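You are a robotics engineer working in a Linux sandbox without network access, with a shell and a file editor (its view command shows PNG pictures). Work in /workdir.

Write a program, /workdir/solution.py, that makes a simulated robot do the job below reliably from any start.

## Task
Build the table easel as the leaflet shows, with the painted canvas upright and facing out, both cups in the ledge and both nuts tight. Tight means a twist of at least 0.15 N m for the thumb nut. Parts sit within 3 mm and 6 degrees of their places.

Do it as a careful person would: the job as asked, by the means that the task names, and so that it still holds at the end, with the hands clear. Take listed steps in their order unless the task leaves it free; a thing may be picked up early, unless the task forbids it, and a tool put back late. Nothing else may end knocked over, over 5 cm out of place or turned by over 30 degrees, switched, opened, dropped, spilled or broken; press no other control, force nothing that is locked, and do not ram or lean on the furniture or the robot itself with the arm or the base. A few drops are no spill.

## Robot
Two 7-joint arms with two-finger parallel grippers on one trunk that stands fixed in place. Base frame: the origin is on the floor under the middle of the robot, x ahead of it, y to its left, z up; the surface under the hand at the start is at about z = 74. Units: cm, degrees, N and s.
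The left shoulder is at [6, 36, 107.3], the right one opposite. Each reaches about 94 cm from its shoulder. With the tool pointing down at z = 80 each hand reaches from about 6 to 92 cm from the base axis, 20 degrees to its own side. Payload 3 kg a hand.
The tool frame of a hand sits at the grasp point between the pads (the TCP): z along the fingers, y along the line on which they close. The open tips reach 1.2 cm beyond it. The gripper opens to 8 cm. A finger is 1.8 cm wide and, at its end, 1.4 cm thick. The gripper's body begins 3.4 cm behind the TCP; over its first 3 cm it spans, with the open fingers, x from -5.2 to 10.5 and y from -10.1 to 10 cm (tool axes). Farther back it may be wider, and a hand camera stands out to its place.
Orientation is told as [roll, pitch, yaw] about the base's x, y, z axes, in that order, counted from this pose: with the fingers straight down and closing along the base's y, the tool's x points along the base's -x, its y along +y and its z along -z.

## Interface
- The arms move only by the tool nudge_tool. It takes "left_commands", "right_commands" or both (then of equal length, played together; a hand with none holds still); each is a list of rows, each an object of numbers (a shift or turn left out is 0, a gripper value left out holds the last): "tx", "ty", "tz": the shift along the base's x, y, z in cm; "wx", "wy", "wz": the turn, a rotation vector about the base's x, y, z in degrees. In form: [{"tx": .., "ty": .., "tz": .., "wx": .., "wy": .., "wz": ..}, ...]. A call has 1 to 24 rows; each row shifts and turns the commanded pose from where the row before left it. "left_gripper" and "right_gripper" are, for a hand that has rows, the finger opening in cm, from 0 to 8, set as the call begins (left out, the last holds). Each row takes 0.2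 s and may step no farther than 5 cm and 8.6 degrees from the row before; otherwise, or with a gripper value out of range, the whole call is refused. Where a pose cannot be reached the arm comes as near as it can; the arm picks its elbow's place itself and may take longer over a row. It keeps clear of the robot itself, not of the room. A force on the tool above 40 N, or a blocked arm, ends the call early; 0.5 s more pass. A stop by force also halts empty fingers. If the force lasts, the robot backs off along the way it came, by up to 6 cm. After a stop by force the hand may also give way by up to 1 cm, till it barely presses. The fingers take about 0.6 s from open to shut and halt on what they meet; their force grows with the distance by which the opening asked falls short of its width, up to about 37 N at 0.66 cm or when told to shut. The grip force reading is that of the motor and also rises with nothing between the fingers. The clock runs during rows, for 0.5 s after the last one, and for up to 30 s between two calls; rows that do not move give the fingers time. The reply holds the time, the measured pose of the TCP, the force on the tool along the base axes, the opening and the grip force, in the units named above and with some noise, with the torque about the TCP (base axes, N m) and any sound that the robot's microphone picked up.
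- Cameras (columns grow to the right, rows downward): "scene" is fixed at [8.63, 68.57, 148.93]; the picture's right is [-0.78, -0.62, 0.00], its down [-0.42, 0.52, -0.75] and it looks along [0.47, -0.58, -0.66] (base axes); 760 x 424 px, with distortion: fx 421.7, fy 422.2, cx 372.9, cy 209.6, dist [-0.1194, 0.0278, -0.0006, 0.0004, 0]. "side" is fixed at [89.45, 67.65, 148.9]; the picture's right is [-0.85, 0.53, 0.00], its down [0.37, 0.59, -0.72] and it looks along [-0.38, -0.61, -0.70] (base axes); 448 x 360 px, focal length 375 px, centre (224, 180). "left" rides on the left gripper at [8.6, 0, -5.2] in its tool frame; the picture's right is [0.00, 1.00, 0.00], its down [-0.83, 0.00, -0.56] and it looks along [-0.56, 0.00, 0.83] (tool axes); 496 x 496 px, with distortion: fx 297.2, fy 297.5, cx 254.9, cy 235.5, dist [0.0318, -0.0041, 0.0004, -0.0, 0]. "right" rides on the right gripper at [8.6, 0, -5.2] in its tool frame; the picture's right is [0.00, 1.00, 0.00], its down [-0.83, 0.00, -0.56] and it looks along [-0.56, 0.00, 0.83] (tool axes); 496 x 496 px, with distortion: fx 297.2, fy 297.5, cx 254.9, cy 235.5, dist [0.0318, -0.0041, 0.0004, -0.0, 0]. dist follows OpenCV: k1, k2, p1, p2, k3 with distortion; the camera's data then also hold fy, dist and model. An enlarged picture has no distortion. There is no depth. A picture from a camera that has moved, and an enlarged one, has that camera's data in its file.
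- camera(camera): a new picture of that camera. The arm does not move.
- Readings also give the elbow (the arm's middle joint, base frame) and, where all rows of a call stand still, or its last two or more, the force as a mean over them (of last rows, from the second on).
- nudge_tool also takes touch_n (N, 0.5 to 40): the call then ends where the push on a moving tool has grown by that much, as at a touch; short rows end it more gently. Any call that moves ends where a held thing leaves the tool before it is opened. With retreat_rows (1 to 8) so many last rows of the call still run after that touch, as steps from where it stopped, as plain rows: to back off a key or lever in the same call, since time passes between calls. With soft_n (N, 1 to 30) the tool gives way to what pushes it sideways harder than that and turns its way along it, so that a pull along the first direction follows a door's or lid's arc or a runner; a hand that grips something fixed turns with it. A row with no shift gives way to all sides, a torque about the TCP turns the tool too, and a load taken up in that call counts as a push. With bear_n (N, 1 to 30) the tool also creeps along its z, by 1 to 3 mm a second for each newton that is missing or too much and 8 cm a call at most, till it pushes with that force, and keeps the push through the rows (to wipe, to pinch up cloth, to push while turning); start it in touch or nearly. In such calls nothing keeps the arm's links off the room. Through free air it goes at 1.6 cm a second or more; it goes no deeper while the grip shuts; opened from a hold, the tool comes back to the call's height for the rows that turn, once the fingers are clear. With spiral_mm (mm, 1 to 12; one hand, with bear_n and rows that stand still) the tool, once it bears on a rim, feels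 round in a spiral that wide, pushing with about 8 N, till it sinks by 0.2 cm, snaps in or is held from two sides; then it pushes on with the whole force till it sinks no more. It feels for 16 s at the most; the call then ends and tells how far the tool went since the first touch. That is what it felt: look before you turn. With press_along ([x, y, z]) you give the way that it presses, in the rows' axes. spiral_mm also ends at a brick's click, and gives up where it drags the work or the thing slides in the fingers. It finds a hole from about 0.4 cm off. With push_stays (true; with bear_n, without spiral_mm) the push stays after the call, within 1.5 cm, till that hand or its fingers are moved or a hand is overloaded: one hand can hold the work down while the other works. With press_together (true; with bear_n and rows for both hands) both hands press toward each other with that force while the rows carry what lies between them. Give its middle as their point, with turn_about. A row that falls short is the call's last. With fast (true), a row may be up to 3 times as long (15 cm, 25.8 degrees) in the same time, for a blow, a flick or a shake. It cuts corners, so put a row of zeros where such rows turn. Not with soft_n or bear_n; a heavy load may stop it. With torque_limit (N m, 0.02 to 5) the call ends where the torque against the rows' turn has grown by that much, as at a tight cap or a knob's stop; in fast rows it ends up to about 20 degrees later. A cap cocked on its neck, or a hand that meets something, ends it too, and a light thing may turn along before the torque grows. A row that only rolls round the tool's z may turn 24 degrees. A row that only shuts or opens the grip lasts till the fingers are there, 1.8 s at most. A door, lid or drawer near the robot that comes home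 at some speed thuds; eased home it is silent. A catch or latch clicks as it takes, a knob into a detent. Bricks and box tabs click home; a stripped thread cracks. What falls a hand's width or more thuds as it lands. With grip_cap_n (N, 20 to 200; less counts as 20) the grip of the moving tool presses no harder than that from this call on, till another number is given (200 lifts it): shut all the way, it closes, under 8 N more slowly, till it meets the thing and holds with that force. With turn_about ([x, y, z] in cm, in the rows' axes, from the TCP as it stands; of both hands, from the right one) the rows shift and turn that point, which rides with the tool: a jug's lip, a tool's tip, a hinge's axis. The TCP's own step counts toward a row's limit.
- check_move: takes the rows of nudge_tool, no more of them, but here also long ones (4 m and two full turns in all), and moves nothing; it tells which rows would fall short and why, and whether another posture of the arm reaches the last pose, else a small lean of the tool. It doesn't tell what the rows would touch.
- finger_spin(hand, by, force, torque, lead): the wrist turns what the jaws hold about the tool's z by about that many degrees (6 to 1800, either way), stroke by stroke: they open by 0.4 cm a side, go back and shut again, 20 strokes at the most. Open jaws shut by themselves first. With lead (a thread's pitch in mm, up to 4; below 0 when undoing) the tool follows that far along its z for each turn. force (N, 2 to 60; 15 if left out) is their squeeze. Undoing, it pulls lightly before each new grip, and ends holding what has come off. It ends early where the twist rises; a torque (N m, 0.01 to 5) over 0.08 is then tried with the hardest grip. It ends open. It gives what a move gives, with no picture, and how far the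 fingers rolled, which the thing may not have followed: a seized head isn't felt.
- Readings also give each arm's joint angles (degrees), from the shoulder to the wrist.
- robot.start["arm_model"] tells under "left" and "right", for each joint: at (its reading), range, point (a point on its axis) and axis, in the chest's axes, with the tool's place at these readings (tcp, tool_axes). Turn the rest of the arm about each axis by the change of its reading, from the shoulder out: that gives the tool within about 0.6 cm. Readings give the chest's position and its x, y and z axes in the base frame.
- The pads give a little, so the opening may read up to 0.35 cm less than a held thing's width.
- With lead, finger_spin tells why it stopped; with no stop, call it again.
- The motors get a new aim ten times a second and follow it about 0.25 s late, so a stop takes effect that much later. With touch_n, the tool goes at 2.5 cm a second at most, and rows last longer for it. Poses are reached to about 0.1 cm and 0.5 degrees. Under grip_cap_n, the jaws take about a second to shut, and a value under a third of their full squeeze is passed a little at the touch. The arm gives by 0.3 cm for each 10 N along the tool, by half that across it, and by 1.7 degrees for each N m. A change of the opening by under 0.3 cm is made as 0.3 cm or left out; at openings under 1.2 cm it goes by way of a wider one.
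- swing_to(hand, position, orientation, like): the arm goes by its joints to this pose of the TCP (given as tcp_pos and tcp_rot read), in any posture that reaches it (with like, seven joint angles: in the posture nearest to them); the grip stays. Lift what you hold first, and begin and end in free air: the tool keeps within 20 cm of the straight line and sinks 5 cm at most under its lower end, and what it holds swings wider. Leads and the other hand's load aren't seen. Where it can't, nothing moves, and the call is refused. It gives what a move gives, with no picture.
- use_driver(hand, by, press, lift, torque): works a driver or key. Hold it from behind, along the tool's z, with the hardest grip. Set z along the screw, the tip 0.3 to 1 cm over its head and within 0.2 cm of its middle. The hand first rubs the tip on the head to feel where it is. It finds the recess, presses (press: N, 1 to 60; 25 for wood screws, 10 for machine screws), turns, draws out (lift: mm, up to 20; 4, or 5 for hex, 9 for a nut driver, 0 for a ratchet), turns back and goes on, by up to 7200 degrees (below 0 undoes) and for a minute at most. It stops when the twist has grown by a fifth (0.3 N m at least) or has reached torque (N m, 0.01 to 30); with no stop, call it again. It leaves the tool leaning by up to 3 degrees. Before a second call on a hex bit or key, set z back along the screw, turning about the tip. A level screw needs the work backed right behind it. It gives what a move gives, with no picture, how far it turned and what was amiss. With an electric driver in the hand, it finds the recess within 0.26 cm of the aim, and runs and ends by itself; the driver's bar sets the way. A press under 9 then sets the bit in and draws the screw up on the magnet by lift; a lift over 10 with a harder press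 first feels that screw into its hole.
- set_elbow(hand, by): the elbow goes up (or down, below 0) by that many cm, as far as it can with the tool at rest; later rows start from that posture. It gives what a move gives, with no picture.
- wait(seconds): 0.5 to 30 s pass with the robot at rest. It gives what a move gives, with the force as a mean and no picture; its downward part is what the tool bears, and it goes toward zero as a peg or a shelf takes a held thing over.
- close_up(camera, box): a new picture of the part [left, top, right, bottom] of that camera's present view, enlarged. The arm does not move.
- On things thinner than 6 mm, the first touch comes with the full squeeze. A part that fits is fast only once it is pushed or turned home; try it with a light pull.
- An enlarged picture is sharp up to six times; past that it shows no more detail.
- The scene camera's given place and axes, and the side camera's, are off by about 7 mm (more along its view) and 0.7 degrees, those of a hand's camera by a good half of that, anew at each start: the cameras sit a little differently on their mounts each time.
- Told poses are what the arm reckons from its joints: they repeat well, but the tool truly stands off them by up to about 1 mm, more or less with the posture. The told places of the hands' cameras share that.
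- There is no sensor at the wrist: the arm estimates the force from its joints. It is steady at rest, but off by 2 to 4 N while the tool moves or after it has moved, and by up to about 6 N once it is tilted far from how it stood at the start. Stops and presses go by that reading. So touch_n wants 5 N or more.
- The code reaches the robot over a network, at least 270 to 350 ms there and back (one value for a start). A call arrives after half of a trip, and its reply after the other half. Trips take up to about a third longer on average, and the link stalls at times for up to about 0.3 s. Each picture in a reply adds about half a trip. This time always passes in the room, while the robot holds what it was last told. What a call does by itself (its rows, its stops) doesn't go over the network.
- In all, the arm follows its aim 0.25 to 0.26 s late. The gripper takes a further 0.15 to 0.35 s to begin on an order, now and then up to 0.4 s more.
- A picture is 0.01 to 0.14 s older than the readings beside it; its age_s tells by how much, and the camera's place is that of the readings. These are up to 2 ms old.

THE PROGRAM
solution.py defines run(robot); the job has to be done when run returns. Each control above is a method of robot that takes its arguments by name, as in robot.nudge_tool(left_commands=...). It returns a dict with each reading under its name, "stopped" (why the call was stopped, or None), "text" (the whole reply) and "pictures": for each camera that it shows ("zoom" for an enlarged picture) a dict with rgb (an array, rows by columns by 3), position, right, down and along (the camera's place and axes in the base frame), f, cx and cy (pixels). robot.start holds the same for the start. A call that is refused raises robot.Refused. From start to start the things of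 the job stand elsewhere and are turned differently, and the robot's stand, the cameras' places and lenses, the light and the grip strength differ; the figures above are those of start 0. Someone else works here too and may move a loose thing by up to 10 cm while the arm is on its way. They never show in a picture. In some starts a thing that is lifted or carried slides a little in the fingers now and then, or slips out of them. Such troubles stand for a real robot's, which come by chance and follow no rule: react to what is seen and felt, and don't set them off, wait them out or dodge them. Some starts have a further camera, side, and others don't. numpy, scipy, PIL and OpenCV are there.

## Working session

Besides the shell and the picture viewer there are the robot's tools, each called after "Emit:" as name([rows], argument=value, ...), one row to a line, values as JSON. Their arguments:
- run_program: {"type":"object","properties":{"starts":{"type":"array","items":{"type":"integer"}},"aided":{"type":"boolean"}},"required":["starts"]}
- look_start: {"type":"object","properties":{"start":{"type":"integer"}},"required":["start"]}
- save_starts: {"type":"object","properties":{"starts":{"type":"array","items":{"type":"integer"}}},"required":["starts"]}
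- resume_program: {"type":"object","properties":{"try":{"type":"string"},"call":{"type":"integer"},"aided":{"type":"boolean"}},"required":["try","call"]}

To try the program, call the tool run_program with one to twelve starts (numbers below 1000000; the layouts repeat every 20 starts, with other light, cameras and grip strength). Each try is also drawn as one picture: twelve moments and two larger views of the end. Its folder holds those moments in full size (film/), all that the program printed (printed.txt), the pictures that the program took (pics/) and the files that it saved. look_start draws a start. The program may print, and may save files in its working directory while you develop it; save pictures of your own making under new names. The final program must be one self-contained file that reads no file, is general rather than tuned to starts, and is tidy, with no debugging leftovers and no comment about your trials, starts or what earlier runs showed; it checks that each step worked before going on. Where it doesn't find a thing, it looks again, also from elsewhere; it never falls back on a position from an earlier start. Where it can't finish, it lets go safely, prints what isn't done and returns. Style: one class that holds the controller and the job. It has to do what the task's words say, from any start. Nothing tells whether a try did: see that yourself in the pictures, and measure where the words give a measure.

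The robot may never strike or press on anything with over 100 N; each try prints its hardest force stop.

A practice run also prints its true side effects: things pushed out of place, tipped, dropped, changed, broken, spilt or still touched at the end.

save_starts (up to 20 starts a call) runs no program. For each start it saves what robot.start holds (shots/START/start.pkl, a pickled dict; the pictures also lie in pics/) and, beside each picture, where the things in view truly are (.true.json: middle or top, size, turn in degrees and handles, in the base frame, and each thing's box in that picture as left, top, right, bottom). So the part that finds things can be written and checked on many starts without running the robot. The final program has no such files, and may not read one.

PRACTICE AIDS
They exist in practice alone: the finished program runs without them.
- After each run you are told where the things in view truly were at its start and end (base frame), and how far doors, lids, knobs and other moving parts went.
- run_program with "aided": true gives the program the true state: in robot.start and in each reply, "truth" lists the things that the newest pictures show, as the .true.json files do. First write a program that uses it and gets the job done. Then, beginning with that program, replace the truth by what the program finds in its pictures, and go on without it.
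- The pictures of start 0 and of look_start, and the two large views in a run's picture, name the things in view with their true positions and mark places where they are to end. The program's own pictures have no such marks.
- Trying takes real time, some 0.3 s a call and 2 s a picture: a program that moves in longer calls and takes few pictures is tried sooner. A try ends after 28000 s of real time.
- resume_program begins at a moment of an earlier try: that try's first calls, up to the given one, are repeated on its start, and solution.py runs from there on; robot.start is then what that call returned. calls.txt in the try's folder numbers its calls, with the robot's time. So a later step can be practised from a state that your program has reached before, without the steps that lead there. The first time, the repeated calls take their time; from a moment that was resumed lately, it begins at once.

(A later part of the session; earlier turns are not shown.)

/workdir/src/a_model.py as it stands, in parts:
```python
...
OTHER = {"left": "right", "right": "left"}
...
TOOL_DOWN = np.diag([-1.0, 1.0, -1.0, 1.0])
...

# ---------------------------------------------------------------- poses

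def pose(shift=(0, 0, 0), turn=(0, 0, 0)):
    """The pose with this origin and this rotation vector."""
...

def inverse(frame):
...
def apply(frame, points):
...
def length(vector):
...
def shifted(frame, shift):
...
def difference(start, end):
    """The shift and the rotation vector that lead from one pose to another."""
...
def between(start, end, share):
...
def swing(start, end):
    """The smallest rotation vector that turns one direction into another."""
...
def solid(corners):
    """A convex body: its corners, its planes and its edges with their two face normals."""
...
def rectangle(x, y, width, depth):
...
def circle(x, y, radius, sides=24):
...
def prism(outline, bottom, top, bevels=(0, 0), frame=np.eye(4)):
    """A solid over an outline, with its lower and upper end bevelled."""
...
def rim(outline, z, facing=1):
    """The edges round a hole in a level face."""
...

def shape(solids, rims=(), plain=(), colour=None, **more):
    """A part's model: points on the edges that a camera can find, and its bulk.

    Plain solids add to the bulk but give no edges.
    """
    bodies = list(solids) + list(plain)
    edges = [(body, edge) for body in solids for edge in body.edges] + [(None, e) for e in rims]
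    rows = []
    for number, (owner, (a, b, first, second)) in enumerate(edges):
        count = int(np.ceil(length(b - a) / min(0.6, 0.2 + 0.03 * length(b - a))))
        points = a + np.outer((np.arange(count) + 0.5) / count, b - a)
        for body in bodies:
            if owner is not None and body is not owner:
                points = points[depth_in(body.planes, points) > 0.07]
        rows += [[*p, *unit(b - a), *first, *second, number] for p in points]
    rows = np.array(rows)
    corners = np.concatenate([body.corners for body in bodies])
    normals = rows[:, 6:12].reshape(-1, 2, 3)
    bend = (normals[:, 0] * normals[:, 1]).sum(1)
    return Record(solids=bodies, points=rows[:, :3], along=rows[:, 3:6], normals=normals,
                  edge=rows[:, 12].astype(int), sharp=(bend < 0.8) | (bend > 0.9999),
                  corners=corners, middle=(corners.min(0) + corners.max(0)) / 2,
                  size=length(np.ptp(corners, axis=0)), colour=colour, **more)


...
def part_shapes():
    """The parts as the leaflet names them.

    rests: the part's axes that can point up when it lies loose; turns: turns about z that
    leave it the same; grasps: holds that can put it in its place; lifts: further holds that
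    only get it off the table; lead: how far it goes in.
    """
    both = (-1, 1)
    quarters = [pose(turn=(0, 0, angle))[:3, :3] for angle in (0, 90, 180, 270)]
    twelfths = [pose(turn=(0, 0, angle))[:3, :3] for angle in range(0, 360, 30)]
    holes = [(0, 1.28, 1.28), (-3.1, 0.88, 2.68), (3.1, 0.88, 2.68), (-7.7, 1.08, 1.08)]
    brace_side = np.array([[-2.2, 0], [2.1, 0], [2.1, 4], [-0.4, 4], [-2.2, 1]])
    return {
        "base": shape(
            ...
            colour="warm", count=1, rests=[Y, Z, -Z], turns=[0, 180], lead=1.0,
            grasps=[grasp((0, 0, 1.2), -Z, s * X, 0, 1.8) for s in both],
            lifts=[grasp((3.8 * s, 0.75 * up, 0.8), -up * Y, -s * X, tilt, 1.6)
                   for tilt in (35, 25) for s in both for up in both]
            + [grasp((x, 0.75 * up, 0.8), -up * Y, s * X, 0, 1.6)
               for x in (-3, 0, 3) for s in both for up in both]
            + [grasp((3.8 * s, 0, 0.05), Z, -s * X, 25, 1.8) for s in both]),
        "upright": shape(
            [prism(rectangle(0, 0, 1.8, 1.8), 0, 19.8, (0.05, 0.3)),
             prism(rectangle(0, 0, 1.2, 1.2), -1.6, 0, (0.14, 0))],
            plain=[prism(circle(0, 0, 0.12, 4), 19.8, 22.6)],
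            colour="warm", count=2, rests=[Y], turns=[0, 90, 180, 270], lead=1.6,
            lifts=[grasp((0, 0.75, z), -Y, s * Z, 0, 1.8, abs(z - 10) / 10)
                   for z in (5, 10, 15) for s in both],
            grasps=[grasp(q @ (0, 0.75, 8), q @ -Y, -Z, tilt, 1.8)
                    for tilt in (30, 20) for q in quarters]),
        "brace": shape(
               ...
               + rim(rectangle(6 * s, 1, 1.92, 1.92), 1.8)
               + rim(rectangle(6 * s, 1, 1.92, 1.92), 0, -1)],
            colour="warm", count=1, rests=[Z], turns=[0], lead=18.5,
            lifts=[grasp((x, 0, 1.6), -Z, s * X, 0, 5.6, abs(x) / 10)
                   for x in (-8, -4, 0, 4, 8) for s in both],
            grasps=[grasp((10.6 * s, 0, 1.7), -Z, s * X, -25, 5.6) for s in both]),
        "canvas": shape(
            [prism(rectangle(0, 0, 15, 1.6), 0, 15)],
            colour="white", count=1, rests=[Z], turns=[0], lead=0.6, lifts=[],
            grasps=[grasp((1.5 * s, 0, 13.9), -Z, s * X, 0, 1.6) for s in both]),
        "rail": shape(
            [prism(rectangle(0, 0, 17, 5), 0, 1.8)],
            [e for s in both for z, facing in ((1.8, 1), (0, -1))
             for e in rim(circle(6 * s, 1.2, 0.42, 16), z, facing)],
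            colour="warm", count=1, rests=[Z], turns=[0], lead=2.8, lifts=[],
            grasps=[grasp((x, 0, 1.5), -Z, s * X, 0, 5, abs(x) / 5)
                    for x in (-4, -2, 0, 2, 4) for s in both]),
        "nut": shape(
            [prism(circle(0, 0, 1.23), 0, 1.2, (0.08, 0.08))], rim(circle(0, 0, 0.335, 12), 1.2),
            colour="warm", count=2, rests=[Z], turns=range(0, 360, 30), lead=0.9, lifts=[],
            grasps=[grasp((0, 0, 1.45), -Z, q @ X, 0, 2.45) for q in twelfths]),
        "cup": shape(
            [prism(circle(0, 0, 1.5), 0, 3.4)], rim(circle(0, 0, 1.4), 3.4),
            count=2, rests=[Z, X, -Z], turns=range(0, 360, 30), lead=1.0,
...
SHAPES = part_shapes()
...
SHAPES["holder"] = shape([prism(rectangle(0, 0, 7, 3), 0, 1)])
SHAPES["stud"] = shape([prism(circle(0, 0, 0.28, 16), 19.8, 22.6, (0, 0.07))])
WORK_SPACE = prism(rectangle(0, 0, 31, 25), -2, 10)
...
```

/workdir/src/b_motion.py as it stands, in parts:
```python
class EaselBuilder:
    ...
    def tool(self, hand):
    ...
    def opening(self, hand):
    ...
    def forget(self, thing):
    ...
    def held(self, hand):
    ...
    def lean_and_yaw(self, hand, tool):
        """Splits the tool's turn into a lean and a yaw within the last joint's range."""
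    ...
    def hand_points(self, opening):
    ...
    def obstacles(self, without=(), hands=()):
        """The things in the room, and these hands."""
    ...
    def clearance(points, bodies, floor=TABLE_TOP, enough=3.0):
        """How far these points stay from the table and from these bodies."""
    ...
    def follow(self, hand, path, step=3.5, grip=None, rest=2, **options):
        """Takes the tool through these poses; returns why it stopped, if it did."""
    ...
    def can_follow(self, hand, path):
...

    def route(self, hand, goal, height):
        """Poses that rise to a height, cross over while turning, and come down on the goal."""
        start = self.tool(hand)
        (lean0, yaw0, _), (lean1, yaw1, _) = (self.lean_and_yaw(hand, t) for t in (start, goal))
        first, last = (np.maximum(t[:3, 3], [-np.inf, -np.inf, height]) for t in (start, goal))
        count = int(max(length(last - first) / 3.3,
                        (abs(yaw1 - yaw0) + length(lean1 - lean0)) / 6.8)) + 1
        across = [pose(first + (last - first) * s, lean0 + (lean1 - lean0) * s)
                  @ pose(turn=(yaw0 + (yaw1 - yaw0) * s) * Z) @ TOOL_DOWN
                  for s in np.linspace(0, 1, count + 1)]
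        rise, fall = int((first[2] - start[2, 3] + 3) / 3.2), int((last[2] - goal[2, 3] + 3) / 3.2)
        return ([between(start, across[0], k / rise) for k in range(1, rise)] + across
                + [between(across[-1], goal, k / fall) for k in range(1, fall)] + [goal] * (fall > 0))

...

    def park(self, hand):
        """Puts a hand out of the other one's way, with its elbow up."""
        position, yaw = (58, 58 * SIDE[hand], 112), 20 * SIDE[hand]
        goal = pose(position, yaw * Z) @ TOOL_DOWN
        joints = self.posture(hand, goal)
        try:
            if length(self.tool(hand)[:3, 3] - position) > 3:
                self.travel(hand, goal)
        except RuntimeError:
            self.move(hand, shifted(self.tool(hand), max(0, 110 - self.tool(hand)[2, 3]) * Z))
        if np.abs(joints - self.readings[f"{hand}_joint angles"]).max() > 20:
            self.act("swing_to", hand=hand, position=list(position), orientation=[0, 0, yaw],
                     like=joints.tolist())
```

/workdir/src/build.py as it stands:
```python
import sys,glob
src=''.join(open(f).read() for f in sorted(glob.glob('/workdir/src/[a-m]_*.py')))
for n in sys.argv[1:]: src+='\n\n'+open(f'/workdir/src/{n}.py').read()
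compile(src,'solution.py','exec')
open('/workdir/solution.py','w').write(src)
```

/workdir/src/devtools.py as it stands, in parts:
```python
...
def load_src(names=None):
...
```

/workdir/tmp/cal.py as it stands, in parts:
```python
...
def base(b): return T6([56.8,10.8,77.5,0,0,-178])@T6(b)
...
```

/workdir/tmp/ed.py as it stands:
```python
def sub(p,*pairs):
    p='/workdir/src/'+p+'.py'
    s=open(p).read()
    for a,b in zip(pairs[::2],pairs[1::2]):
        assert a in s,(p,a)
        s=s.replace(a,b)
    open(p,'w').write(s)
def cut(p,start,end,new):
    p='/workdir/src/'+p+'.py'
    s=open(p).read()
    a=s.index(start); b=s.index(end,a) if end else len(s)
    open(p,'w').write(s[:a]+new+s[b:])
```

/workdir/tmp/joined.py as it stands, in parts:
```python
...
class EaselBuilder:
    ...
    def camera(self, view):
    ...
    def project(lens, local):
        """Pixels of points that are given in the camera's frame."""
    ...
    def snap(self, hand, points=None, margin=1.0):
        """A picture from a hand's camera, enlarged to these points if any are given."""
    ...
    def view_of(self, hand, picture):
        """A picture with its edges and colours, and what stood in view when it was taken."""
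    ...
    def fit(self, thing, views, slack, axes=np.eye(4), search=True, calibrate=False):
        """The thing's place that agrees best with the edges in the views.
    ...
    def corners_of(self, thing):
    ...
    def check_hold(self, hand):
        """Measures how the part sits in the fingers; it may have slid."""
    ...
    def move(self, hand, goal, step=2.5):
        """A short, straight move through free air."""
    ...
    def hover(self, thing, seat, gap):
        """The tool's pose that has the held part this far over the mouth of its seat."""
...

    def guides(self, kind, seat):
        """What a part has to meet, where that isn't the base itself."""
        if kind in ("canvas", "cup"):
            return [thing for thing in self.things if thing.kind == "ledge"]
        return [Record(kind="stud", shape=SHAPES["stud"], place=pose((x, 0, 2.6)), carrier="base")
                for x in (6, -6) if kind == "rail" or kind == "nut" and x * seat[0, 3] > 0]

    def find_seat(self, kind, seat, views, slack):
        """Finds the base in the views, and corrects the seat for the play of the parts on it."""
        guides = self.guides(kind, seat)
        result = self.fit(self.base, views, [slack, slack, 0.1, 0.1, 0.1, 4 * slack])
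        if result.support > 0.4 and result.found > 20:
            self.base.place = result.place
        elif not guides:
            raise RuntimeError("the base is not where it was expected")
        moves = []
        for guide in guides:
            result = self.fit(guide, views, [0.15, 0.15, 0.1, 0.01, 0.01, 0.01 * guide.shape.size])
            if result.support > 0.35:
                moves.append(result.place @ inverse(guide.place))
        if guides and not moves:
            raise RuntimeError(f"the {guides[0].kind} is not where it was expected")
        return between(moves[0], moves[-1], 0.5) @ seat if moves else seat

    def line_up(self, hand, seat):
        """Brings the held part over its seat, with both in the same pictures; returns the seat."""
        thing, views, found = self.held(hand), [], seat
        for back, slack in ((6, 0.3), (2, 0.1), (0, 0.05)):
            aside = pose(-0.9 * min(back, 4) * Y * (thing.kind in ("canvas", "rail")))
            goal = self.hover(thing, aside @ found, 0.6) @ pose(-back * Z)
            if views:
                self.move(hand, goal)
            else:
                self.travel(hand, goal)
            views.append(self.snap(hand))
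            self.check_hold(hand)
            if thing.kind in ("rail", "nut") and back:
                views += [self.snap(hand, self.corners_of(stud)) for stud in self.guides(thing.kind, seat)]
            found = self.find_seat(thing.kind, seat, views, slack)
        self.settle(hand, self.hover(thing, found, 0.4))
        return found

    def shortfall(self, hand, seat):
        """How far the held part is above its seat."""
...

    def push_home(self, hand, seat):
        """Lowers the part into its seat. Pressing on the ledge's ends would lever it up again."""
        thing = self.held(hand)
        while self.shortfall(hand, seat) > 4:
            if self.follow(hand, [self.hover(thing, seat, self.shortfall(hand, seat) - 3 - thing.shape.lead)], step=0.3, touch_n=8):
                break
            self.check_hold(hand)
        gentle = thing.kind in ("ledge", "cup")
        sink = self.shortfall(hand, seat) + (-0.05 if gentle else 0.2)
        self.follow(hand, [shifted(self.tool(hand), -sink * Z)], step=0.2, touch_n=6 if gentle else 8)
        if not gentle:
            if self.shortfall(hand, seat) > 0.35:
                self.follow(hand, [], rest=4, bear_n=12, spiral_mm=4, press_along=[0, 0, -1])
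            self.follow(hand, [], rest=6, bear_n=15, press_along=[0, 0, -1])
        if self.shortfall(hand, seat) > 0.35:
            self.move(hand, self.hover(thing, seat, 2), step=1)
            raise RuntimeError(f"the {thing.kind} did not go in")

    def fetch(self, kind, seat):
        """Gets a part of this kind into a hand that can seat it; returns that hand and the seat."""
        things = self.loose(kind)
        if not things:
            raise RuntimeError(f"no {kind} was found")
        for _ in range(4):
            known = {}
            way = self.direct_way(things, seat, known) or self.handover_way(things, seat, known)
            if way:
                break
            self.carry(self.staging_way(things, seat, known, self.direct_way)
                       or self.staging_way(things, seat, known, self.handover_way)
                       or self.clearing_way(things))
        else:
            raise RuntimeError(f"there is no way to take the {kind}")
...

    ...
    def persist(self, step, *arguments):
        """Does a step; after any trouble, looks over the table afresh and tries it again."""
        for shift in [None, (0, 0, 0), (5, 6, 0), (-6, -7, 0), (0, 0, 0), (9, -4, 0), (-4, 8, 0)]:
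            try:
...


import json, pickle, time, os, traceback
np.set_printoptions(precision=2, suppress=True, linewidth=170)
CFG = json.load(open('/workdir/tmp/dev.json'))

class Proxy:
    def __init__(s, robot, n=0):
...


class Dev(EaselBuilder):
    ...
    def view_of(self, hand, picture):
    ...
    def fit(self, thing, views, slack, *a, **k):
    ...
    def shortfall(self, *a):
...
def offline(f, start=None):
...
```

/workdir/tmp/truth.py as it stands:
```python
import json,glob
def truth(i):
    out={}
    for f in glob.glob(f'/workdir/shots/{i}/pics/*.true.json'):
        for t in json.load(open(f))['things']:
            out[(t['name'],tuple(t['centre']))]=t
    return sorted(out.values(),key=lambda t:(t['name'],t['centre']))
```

View /workdir/tmp/a.png

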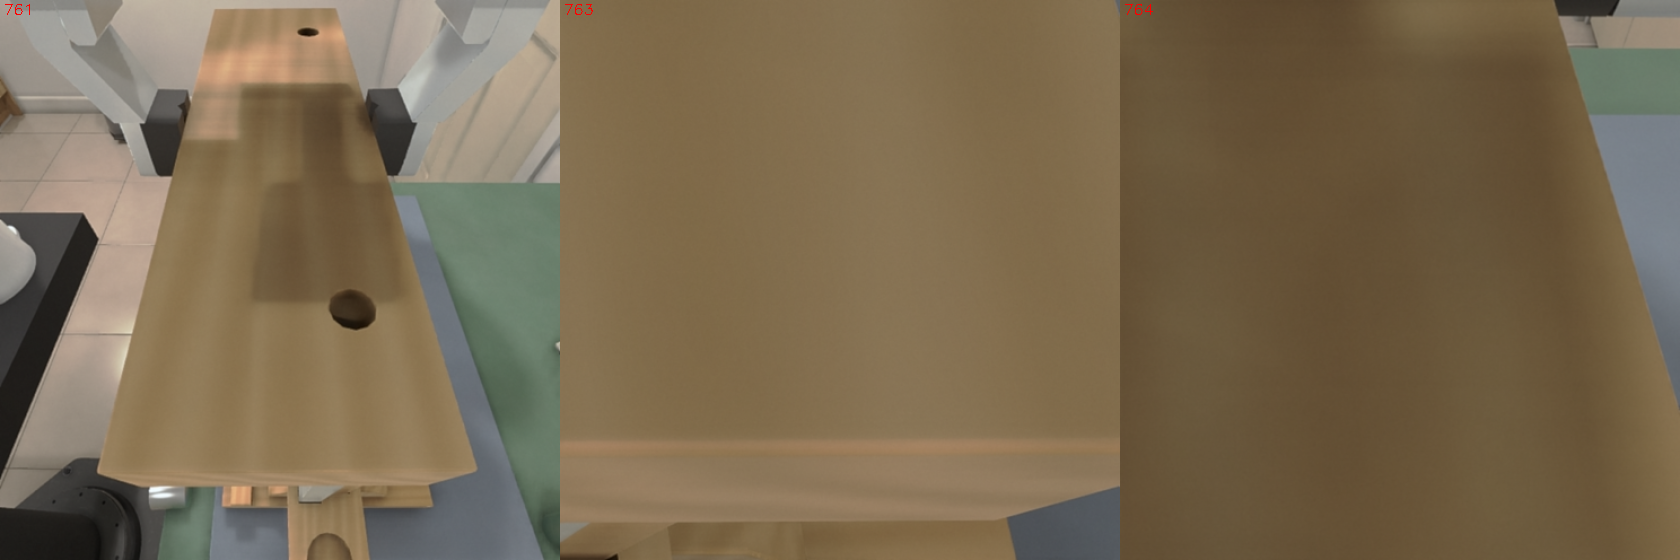

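```bash
cd /workdir && PYTHONPATH=tmp python3 - <<'E'
from ed import *
sub('a_model','''def shape(solids, rims=(), plain=(), colour=None, **more):''','''def shape(solids, rims=(), plain=(), colour=None, peeks=((6, 0), (2, 0)), **more):''',
'''colour=colour, **more)''','''colour=colour, peeks=peeks, **more)''',
'''lead=0.6, lifts=[],''','''lead=0.6, lifts=[],
            peeks=((6, 3.6), (2, 1.8)),''','''lead=2.8, lifts=[],''','''lead=2.8, lifts=[],
            peeks=((5, 8), (1, 5)),''',
'''only get it off the table; lead: how far it goes in.''','''only get it off the table; lead: how far it goes in; peeks: how far back and to the front
    of its seat the hand holds it to see past it.''')
sub('f_handle','''        for back, slack in ((6, 0.3), (2, 0.1), (0, 0.05)):
            aside = pose(-0.9 * min(back, 4) * Y * (thing.kind in ("canvas", "rail")))
            goal = self.hover(thing, aside @ found, 0.6) @ pose(-back * Z)
''','''        for (back, aside), slack in zip((*thing.shape.peeks, (0, 0)), (0.3, 0.1, 0.05)):
            goal = self.hover(thing, pose(-aside * Y) @ found, 0.6) @ pose(-back * Z)
''')
sub('g_job','''        for shift in [None, (0, 0, 0), (5, 6, 0), (-6, -7, 0), (0, 0, 0), (9, -4, 0), (-4, 8, 0)]:''','''        for shift in [None, *SURVEY_SHIFTS]:''')
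sub('a_model','''

# ---------------------------------------------------------------- poses''','''SURVEY_SHIFTS = [(0, 0, 0), (5, 6, 0), (-6, -7, 0), (0, 0, 0), (9, -4, 0), (-4, 8, 0)]


# ---------------------------------------------------------------- poses''')
sub('x_dev','''np.set_printoptions''','''np.set_printoptions''','''class Proxy:''','''SURVEY_SHIFTS = SURVEY_SHIFTS[:CFG.get('tries', 9)]


class Proxy:''')
E
echo '{"verbose":2,"first":9,"last":11,"tries":1,"state":"/workdir/runs/019_start10/state_9.pkl"}' > tmp/dev.json; python3 src/build.py x_dev x_run1
```

```text
(no output)
```

Emit:
resume_program(try="runs/019_start10", call=493)

```text
start 10: the program ran to its end; ended at 1067 s after 39 calls; force stops 0; side effects: easel rail is still touched; picture: runs/022_start10/film.png
truly, at the start (base frame, cm): easel base middle [60.1, 12.1, 76.2], turned -90.0 degrees; front stretcher middle [55.6, 34.0, 75.8], turned -90.0 degrees; upright middle [45.9, 37.5, 75.8], turned -155.0 degrees; corner brace middle [47.4, -2.0, 75.6], turned -110.0 degrees; corner brace middle [47.4, -9.7, 75.6], turned -110.0 degrees; upright middle [50.9, 37.5, 75.8], turned -155.0 degrees; corner brace middle [47.5, -17.4, 75.6], turned -110.0 degrees; corner brace middle [47.5, -25.1, 75.6], turned -110.0 degrees; canvas ledge middle [73.7, 39.2, 75.7], turned 65.0 degrees; painted canvas middle [69.7, -9.9, 82.4], turned -90.0 degrees; clamp rail middle [61.5, -9.4, 75.8], turned -90.0 degrees; dipper cup middle [75.9, 5.8, 75.7], turned 18.0 degrees; dipper cup middle [39.0, 8.6, 75.5], turned 93.0 degrees; thumb nut middle [47.6, 5.9, 75.5], turned -43.0 degrees; thumb nut middle [55.4, 0.4, 75.5], turned -7.0 degrees; long grey parts board middle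 [58.1, 12.1, 75.0], turned -90.0 degrees
truly, at the end (base frame, cm): easel base middle [53.6, 14.9, 76.2], turned -89.0 degrees; front stretcher middle [46.0, 14.8, 77.8], turned 91.0 degrees; upright middle [53.6, 20.9, 88.0], turned -179.0 degrees; corner brace middle [56.7, 21.0, 79.0], turned -89.0 degrees; corner brace middle [56.9, 8.9, 79.0], turned -90.0 degrees; upright middle [53.8, 8.9, 88.0], turned -89.0 degrees; corner brace middle [50.4, 20.9, 79.0], turned 90.0 degrees; corner brace middle [50.6, 8.9, 79.0], turned 90.0 degrees; canvas ledge middle [52.7, 14.9, 82.4], turned -89.0 degrees; painted canvas middle [51.6, 14.8, 90.2], turned 91.0 degrees; clamp rail middle [58.3, -5.1, 79.8], turned -89.0 degrees; dipper cup middle [75.9, 5.8, 75.7], turned 18.0 degrees; dipper cup middle [39.0, 8.6, 75.5], turned 93.0 degrees; thumb nut middle [54.2, -11.9, 75.5], turned -45.0 degrees; thumb nut middle [54.2, -6.1, 75.5], turned -8.0 degrees; long grey parts board middle [58.1, 12.1, 75.0], turned -90.0 degrees
[494] take rail right at [61.4 -9.7 76.4] z [ 0. -0. -1.] x [ 0. -1.  0.]
[497]   fit rail@None v497 sup [0.05] n=3 d [-0.1  -0.11 -0.01] [-0.1 -0.   0. ] sd [0.04 0.26 0.14]
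[497]   fit rail@None v497 sup [0.04] n=3 d [-1.   -0.04  0.02] [-0.  -0.   3.4] sd [0.04 0.19 0.14]
Trouble: the rail is not where it was expected.
[522]   fit base@None v505 sup [0.75 0.86 0.85] n=227 d [-0.15  0.01 -0.07] [-0.3 -0.   0.2] sd [0.02 0.02 0.03]
[522]   fit rail@None v519 sup [0.14 0.11 0.08] n=29 d [-0.07  0.06 -0.  ] [ 0.  -0.1  0.3] sd [0.03 0.08 0.05]
[522]   fit nut@None v511 sup [1.   0.77 0.89] n=358 d [ 0.08 -0.12 -0.13] [-0.1 -0.1 -0.1] sd [0.02 0.02 0.04]
[522]   fit nut@None v519 sup [0.8  0.86 0.85] n=344 d [ 0.04 -0.02 -0.07] [-0.  -0.3 -0. ] sd [0.02 0.02 0.04]
[522] take rail right at [58.3 -9.3 76.3] z [ 0. -0. -1.] x [ 0.01 -1.    0.  ]
[525]   fit rail@None v525 sup [0.98] n=86 d [-0.02  0.17  0.08] [-0.1 -0.4 -0.2] sd [0.   0.01 0.01]
[527]   fit rail@None v527 sup [0.83 0.67] n=132 d [-0.01 -0.01  0.05] [-0.   0.3  0. ] sd [0.   0.01 0.01]
[527]   fit rail@None v527 sup [0.82 0.7 ] n=134 d [-0.02 -0.01  0.06] [-0.1  0.4  0. ] sd [0.   0.01 0.01]
[529]   nudge_tool right {'touch_n': 8} -> None F [0.7, -1.0, 1.1] at [58.31 -9.2  76.52] op 6.58
[532]   fit rail@right v532 sup [0.86] n=51 d [-0.07  0.05 -0.01] [ 0.4 -0.   0.3] sd [0.01 0.   0.01]
[532]   fit rail@right v532 sup [0.86] n=51 d [-0.07  0.05 -0.01] [ 0.4 -0.   0.3] sd [0.01 0.   0.01]
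Trouble: the right hand has no clear route.
Traceback (most recent call last):
  File "solution.py", line 1571, in run
    b.persist(b.mount_part, kind, seat); b.checkpoint(str(i + 1))
    ~~~~~~~~~^^^^^^^^^^^^^^^^^^^^^^^^^^
  File "solution.py", line 1454, in persist
    raise RuntimeError("too many tries")
RuntimeError: too many tries
```

```bash
cd /workdir && PYTHONPATH=tmp python3 - <<'E'
from ed import *
cut('b_motion','    def route','    def park','''    def route(self, hand, start, goal, height):
        """Poses that rise to a height, cross over while turning, and come down on the goal."""
        (lean0, yaw0, _), (lean1, yaw1, _) = (self.lean_and_yaw(hand, t) for t in (start, goal))
        first, last = (np.maximum(t[:3, 3], [-np.inf, -np.inf, height]) for t in (start, goal))
        count = int(max(length(last - first) / 3.3,
                        (abs(yaw1 - yaw0) + length(lean1 - lean0)) / 6.8)) + 1
        across = [pose(first + (last - first) * s, lean0 + (lean1 - lean0) * s)
                  @ pose(turn=(yaw0 + (yaw1 - yaw0) * s) * Z) @ TOOL_DOWN
                  for s in np.linspace(0, 1, count + 1)]
        return self.line(start, across[0]) + across[1:] + self.line(across[-1], goal)

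    @staticmethod
    def line(start, goal):
        count = int((length(goal[:3, 3] - start[:3, 3]) + 3.1) / 3.2)
        return [between(start, goal, (k + 1) / count) for k in range(count)]

    def clear_routes(self, hand, goal, opening):
        """Routes that touch nothing known, the low and roomy ones first."""
        start, load, points = self.tool(hand), self.held(hand), self.hand_points(opening)
        if load:
            points = np.concatenate([points, apply(load.place, self.part_points[load.kind])])
        bodies = self.obstacles([load], [OTHER[hand]])
        ends = [(tool, self.clearance(apply(tool, points), bodies) - 0.15) for tool in (start, goal)]

        def is_clear(tool, tight):
            needed = 2.5
            for end, room in ends:
                shift, turn = difference(end, tool)
                away = length(shift[:2] if tight else shift) + length(turn) / 10
                needed = min(needed, min(room, 0.2 if tight else room) + 0.1 * away)
            return self.clearance(apply(tool, points), bodies) >= needed

        for tight, sidestep in [(False, 0 * X), (True, 0 * X)] + [
                (True, 7 * s * axis) for axis in (X, Y) for s in (-1, 1)]:
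            aside = shifted(start, sidestep)
            for height in [0, *np.arange(min(start[2, 3], goal[2, 3]) + 4, 135, 4)]:
                path = self.line(start, aside) + self.route(hand, aside, goal, height)
                if all(is_clear(tool, tight) for tool in path):
                    yield path

    def travel(self, hand, goal, grip=None):
        """Goes to a pose by the first clear route that the arm can follow."""
        routes = self.clear_routes(hand, goal, max(self.opening(hand), min(grip or 0, 8)))
        path = next((path for path in itertools.islice(routes, 25) if self.can_follow(hand, path)), None)
        if not path:
            raise RuntimeError(f"the {hand} hand has no clear route")
        stopped = self.follow(hand, path, grip=grip)
        shift, turn = difference(self.tool(hand), goal)
        if stopped or length(shift) > 1 or length(turn) > 4:
            raise RuntimeError(f"the {hand} hand did not arrive ({stopped or 'out of reach'})")

''')
E
python3 src/build.py x_dev x_run1
```

```text
(no output)
```

Emit:
resume_program(try="runs/019_start10", call=493)

```text
start 10: the program ran to its end; ended at 1110 s after 60 calls; force stops 0; side effects: easel rail is still touched; picture: runs/023_start10/film.png
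truly, at the start (base frame, cm): easel base middle [60.1, 12.1, 76.2], turned -90.0 degrees; front stretcher middle [55.6, 34.0, 75.8], turned -90.0 degrees; upright middle [45.9, 37.5, 75.8], turned -155.0 degrees; corner brace middle [47.4, -2.0, 75.6], turned -110.0 degrees; corner brace middle [47.4, -9.7, 75.6], turned -110.0 degrees; upright middle [50.9, 37.5, 75.8], turned -155.0 degrees; corner brace middle [47.5, -17.4, 75.6], turned -110.0 degrees; corner brace middle [47.5, -25.1, 75.6], turned -110.0 degrees; canvas ledge middle [73.7, 39.2, 75.7], turned 65.0 degrees; painted canvas middle [69.7, -9.9, 82.4], turned -90.0 degrees; clamp rail middle [61.5, -9.4, 75.8], turned -90.0 degrees; dipper cup middle [75.9, 5.8, 75.7], turned 18.0 degrees; dipper cup middle [39.0, 8.6, 75.5], turned 93.0 degrees; thumb nut middle [47.6, 5.9, 75.5], turned -43.0 degrees; thumb nut middle [55.4, 0.4, 75.5], turned -7.0 degrees; long grey parts board middle [58.1, 12.1, 75.0], turned -90.0 degrees
truly, at the end (base frame, cm): easel base middle [53.6, 14.9, 76.2], turned -89.0 degrees; front stretcher middle [46.0, 14.8, 77.8], turned 91.0 degrees; upright middle [53.6, 20.9, 88.0], turned -179.0 degrees; corner brace middle [56.7, 21.0, 79.0], turned -89.0 degrees; corner brace middle [56.9, 8.9, 79.0], turned -90.0 degrees; upright middle [53.7, 8.9, 88.0], turned -89.0 degrees; corner brace middle [50.4, 20.9, 79.0], turned 90.0 degrees; corner brace middle [50.5, 8.8, 79.0], turned 90.0 degrees; canvas ledge middle [52.7, 14.9, 82.4], turned -89.0 degrees; painted canvas middle [51.6, 14.8, 90.2], turned 91.0 degrees; clamp rail middle [52.3, 14.6, 103.1], turned -89.0 degrees; dipper cup middle [75.9, 5.8, 75.7], turned 18.0 degrees; dipper cup middle [39.0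, 8.6, 75.5], turned 93.0 degrees; thumb nut middle [54.2, -11.9, 75.5], turned -45.0 degrees; thumb nut middle [54.2, -6.1, 75.5], turned -8.0 degrees; long grey parts board middle [58.1, 12.1, 75.0], turned -90.0 degrees
-0.    0.01] [-0.1  0.1  0. ] sd [0.01 0.   0.01]
[538]   fit base@None v538 sup [0.78 1.   0.  ] n=64 d [-0.   -0.05  0.03] [ 0.  -0.   0.1] sd [0.03 0.04 0.05]
[538]   fit stud@base v538 sup [0.61 0.66 0.  ] n=32 d [-0.11 -0.09 -0.01] [-0.  0. -0.] sd [0.06 0.07 0.08]
[538]   fit stud@base v538 sup [0 0 0] n=0 d [0. 0. 0.] [0. 0. 0.] sd 
[541]   fit rail@right v541 sup [0.9] n=54 d [-0. -0.  0.] [0. 0. 0.] sd [0.01 0.   0.01]
[541]   fit rail@right v541 sup [0.9] n=54 d [-0. -0.  0.] [0. 0. 0.] sd [0.01 0.   0.01]
[543]   fit base@None v543 sup [0.85 1.   0.   0.88 0.   0.  ] n=123 d [-0.01  0.01  0.01] [ 0.  -0.1 -0. ] sd [0.03 0.03 0.04]
[543]   fit stud@base v543 sup [0.65 0.59 0.   0.65 0.61 0.  ] n=131 d [ 0.04 -0.25  0.2 ] [-0. -0. -0.] sd [0.02 0.02 0.03]
[543]   fit stud@base v543 sup [0 0 0 0 0 0] n=0 d [0. 0. 0.] [0. 0. 0.] sd 
[546]   fit rail@right v546 sup [0.87] n=51 d [ 0.    0.   -0.01] [-0.1 -0.  -0. ] sd [0.01 0.   0.01]
[546]   fit rail@right v546 sup [0.87] n=51 d [ 0.    0.   -0.01] [-0.1 -0.  -0. ] sd [0.01 0.   0.01]
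[546]   fit base@None v545 sup [0.79 1.   0.   0.89 0.   0.   0.95] n=199 d [ 0.01  0.02 -0.02] [ 0.  -0.1 -0. ] sd [0.02 0.02 0.03]
[546]   fit stud@base v545 sup [0.71 0.62 0.   0.63 0.64 0.   0.  ] n=120 d [ 0.03 -0.22  0.21] [-0. -0. -0.] sd [0.02 0.02 0.03]
[546]   fit stud@base v545 sup [0 0 0 0 0 0 0] n=0 d [0. 0. 0.] [0. 0. 0.] sd 
[549]   shortfall 3.17
[549]   shortfall 3.17
[550]   nudge_tool right {'touch_n': 8} -> stopped in row 8 (right hand): the force on the tool changed by as much as was asked; the commanded pose now lies on the row's line, as far along as the tool got F [0.9, -1.4, 1.0] at [ 52.4   10.67 101.7 ] op 4.98
[550]   shortfall 2.44
[551]   nudge_tool right {'bear_n': 12, 'spiral_mm': 4, 'press_along': [0, 0, -1]} -> None F [0.8, -0.9, 8.0] at [ 52.4   10.72 101.69] op 4.98
[551]    text: ["right joints allow a turn about the tool's z of: [170.0, -190.0]", 'the right tool went since the first touch: [0.01, 0.04, 0.0]']
[552]   nudge_tool right {'bear_n': 15, 'press_along': [0, 0, -1]} -> None F [0.4, -1.0, -1.3] at [ 52.35  10.69 100.58] op 4.98
[552]   shortfall 1.30
Trouble: the rail did not go in.
Traceback (most recent call last):
  File "solution.py", line 1580, in run
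    b.persist(b.mount_part, kind, seat); b.checkpoint(str(i + 1))
    ~~~~~~~~~^^^^^^^^^^^^^^^^^^^^^^^^^^
  File "solution.py", line 1463, in persist
    raise RuntimeError("too many tries")
RuntimeError: too many tries
```

```bash
cd /workdir && python3 tmp/views.py 023 3 535 537 538 540 542 545
```

```text
(no output)
```

View /workdir/tmp/a.png

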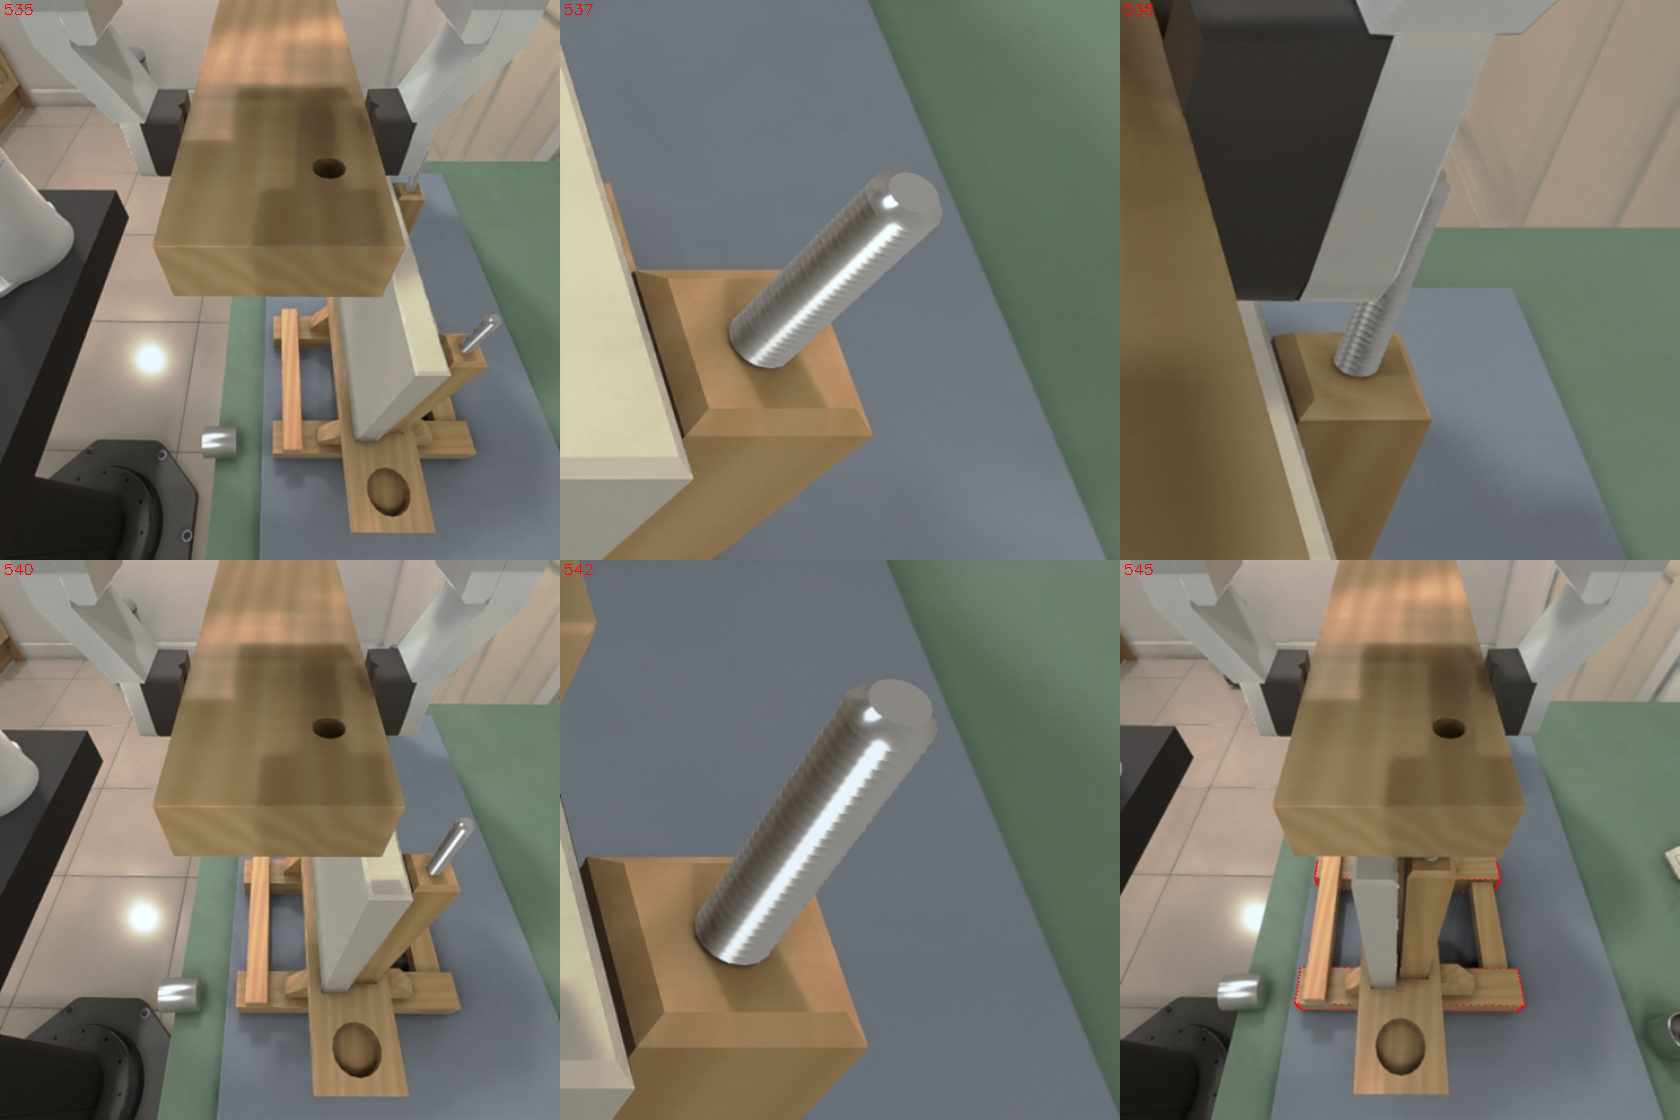

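```bash
cd /workdir && cat > tmp/t15.py <<'E'
import sys; sys.path.insert(0,'src')
from devtools import *
globals().update(load_src(['x_dev']))
vs=[]
for n in (535,537,538,540,542,545):
    f=f'runs/023_start10/v{n}.pkl'; b=offline(f); hand,pic,_=pickle.load(open(f,'rb')); vs.append(b.view_of(hand,pic))
b.verbose=0
ups=[t for t in b.things if t.kind=='upright']
for t in ups: b.forget(t)
for inset,h in ((.3,.3),(.25,.25),(.2,.2),(.25,.3),(.2,.3),(.25,.4)):
  sh=shape([solid([[*p,z] for z,w in ((16,1.8),(19.8-h,1.8),(19.8,1.8-2*inset)) for p in rectangle(0,0,w,w)])],colour='warm')
  for x in (6,-6):
    g=Record(kind='tip',shape=sh,place=pose((x,0,2.6)),carrier='base')
    r=b.fit(g,vs,[.15,.15,.1,.01,.01,2]); print(inset,h,x,np.array(r.supports),r.place[:3,3],r.doubt[:3])
    if x==6 and inset==h==.25: P=r.place
ims=[]
for v in (vs[1],vs[4]):
    im=cv2.resize(v.lens['rgb'][:,:,::-1],None,fx=2,fy=2,interpolation=cv2.INTER_CUBIC)
    pts=[a for o,z in ((circle(0,0,.3),19.8),(circle(0,0,.3),22.5),(circle(0,0,.2),22.6),(rectangle(0,0,1.3,1.3),19.8),(rectangle(0,0,1.8,1.8),19.55)) for a,_,_,_ in rim(o,z)]
    for u in b.project(v.lens,apply(inverse(b.camera(v))@b.base.place@P,pts)): cv2.circle(im,tuple(np.rint((u+.5)*2-.5).astype(int).tolist()),2,(0,0,255),-1)
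    ims.append(im[::-1,::-1][150:850,:800])
cv2.imwrite('tmp/a.png',np.hstack(ims))
E
python3 tmp/t15.py
```

```text
0.3 0.3 6 [0.33 0.54 0.   0.36 0.55 0.58] [ 5.9  -0.09  2.64] [0.02 0.02 0.03]
0.3 0.3 -6 [0.7 0.  0.7 0.  0.  0. ] [-5.96 -0.12  2.6 ] [0.08 0.05 0.07]
0.25 0.25 6 [0.33 0.6  0.   0.41 0.59 0.61] [ 5.91 -0.1   2.6 ] [0.02 0.02 0.03]
0.25 0.25 -6 [0.82 0.   0.8  0.   0.   0.  ] [-5.94 -0.14  2.57] [0.08 0.05 0.07]
0.2 0.2 6 [0.43 0.78 0.   0.55 0.78 0.74] [ 5.91 -0.1   2.56] [0.02 0.02 0.03]
0.2 0.2 -6 [0.87 0.   0.85 0.   0.   0.  ] [-5.92 -0.15  2.55] [0.08 0.05 0.06]
0.25 0.3 6 [0.44 0.62 0.   0.45 0.53 0.61] [ 5.91 -0.1   2.65] [0.02 0.02 0.03]
0.25 0.3 -6 [0.77 0.   0.77 0.   0.   0.  ] [-5.97 -0.12  2.58] [0.08 0.05 0.07]
0.2 0.3 6 [0.57 0.52 0.   0.57 0.61 0.72] [ 5.9  -0.08  2.62] [0.02 0.03 0.04]
0.2 0.3 -6 [0.87 0.   0.82 0.   0.   0.  ] [-5.98 -0.11  2.56] [0.08 0.05 0.07]
0.25 0.4 6 [0.53 0.46 0.   0.54 0.6  0.59] [ 5.88 -0.06  2.68] [0.03 0.03 0.04]
0.25 0.4 -6 [0.72 0.   0.71 0.   0.   0.  ] [-6.03 -0.09  2.6 ] [0.09 0.05 0.07]
```

View /workdir/tmp/a.png

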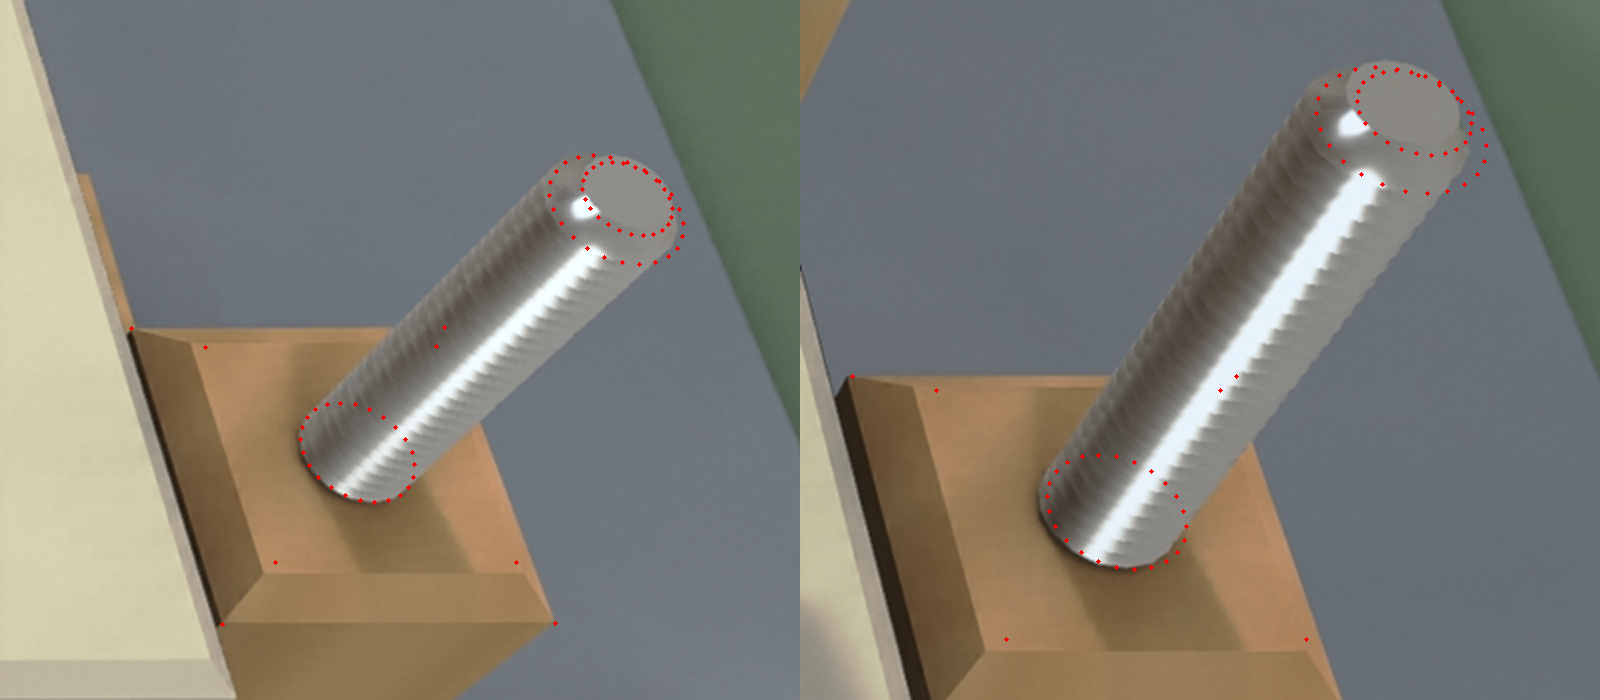

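```bash
cd /workdir && PYTHONPATH=tmp python3 - <<'E'
from ed import *
sub('a_model','0, 19.8, (0.05, 0.3))','0, 19.8, (0.05, 0.2))','''shape([prism(circle(0, 0, 0.28, 16), 19.8, 22.6, (0, 0.07))])''','''shape([prism(circle(0, 0, 0.3, 16), 19.8, 22.6, (0, 0.11))], colour="warm")''')
cut('f_handle','    def guides','    def line_up','''    def guides(self, kind, seat):
        """What a part has to meet, where that isn't the base itself, and at which points."""
        if kind == "nut":
            stud = Record(kind="stud", shape=SHAPES["stud"], carrier="base",
                          place=pose((seat[0, 3], 0, 2.6)))
            return [(stud, seat[:3, 3])]
        if kind in ("ledge", "rail"):
            return [(thing, apply(thing.place, 20 * Z)) for thing in self.things
                    if thing.kind == "upright"]
        return [(thing, apply(seat, x * X)) for thing in self.things if thing.kind == "ledge"
                for x in {"canvas": (-7, 7), "cup": (0,)}.get(kind, ())]

    def find_seat(self, kind, seat, views, slack):
        """Finds the base in the views, and corrects the seat for the play of the parts on it."""
        guides = self.guides(kind, seat)
        result = self.fit(self.base, views, [slack, slack, 0.1, 0.1, 0.1, 4 * slack])
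        if result.support > 0.4 and result.found > 20:
            self.base.place = result.place
        elif not guides:
            raise RuntimeError("the base is not where it was expected")
        found = []
        for guide, point in guides:
            lean = 0.4 * (guide.kind != "stud")
            result = self.fit(guide, views, [0.12, 0.12, 0.06, lean, lean, 2 * lean])
            if result.support > 0.35 and result.found > 8:
                found.append((point, apply(result.place @ inverse(guide.place), point)))
        if guides and not found:
            raise RuntimeError(f"the {guides[0][0].kind} is not where it was expected")
        if len(found) == 2:
            seat = seat @ pose(turn=Z * swing(*np.diff(found, axis=0)[0]))
        return shifted(seat, np.diff(found, axis=1).mean(0)[0]) if found else seat

''')
sub('f_handle','''            if thing.kind in ("rail", "nut") and back:
                views += [self.snap(hand, self.corners_of(stud)) for stud in self.guides(thing.kind, seat)]
''','''            if thing.kind in ("rail", "nut", "cup") and back:
                views += [self.snap(hand, apply(self.base.place, [point]), 2.5)
                          for _, point in self.guides(thing.kind, seat)]
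''')
cut('f_handle','    def push_home','    def fetch','''    def lower(self, hand, seat, beyond, force):
        """Lowers the held part to its seat and this far beyond, or till it meets this force."""
        thing, stopped = self.held(hand), None
        while not stopped and self.shortfall(hand, seat) + beyond > 0.12:
            gap = max(self.shortfall(hand, seat) - 3, -beyond)
            goal = self.hover(thing, seat, gap - thing.shape.lead)
            stopped = self.follow(hand, [goal], step=0.3 if gap > 0 else 0.2, touch_n=force)
            if gap <= 0:
                return
            self.check_hold(hand)

    def push_home(self, hand, seat):
        """Puts the part into its seat. Pressing on the ledge's ends would lever it up again."""
        thing = self.held(hand)
        for _ in range(3):
            if thing.kind in ("ledge", "cup"):
                self.lower(hand, seat, -0.05, 6)
            else:
                self.lower(hand, seat, 0.2, 8)
                if self.shortfall(hand, seat) > 0.3:
                    self.follow(hand, [], rest=4, bear_n=12, spiral_mm=4, press_along=[0, 0, -1])
                self.follow(hand, [], rest=6, bear_n=15, press_along=[0, 0, -1])
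            if self.shortfall(hand, seat) < 0.3:
                return
        self.move(hand, self.hover(thing, seat, 2), step=1)
        raise RuntimeError(f"the {thing.kind} did not go in")

''')
E
python3 src/build.py x_dev x_run1
```

```text
(no output)
```

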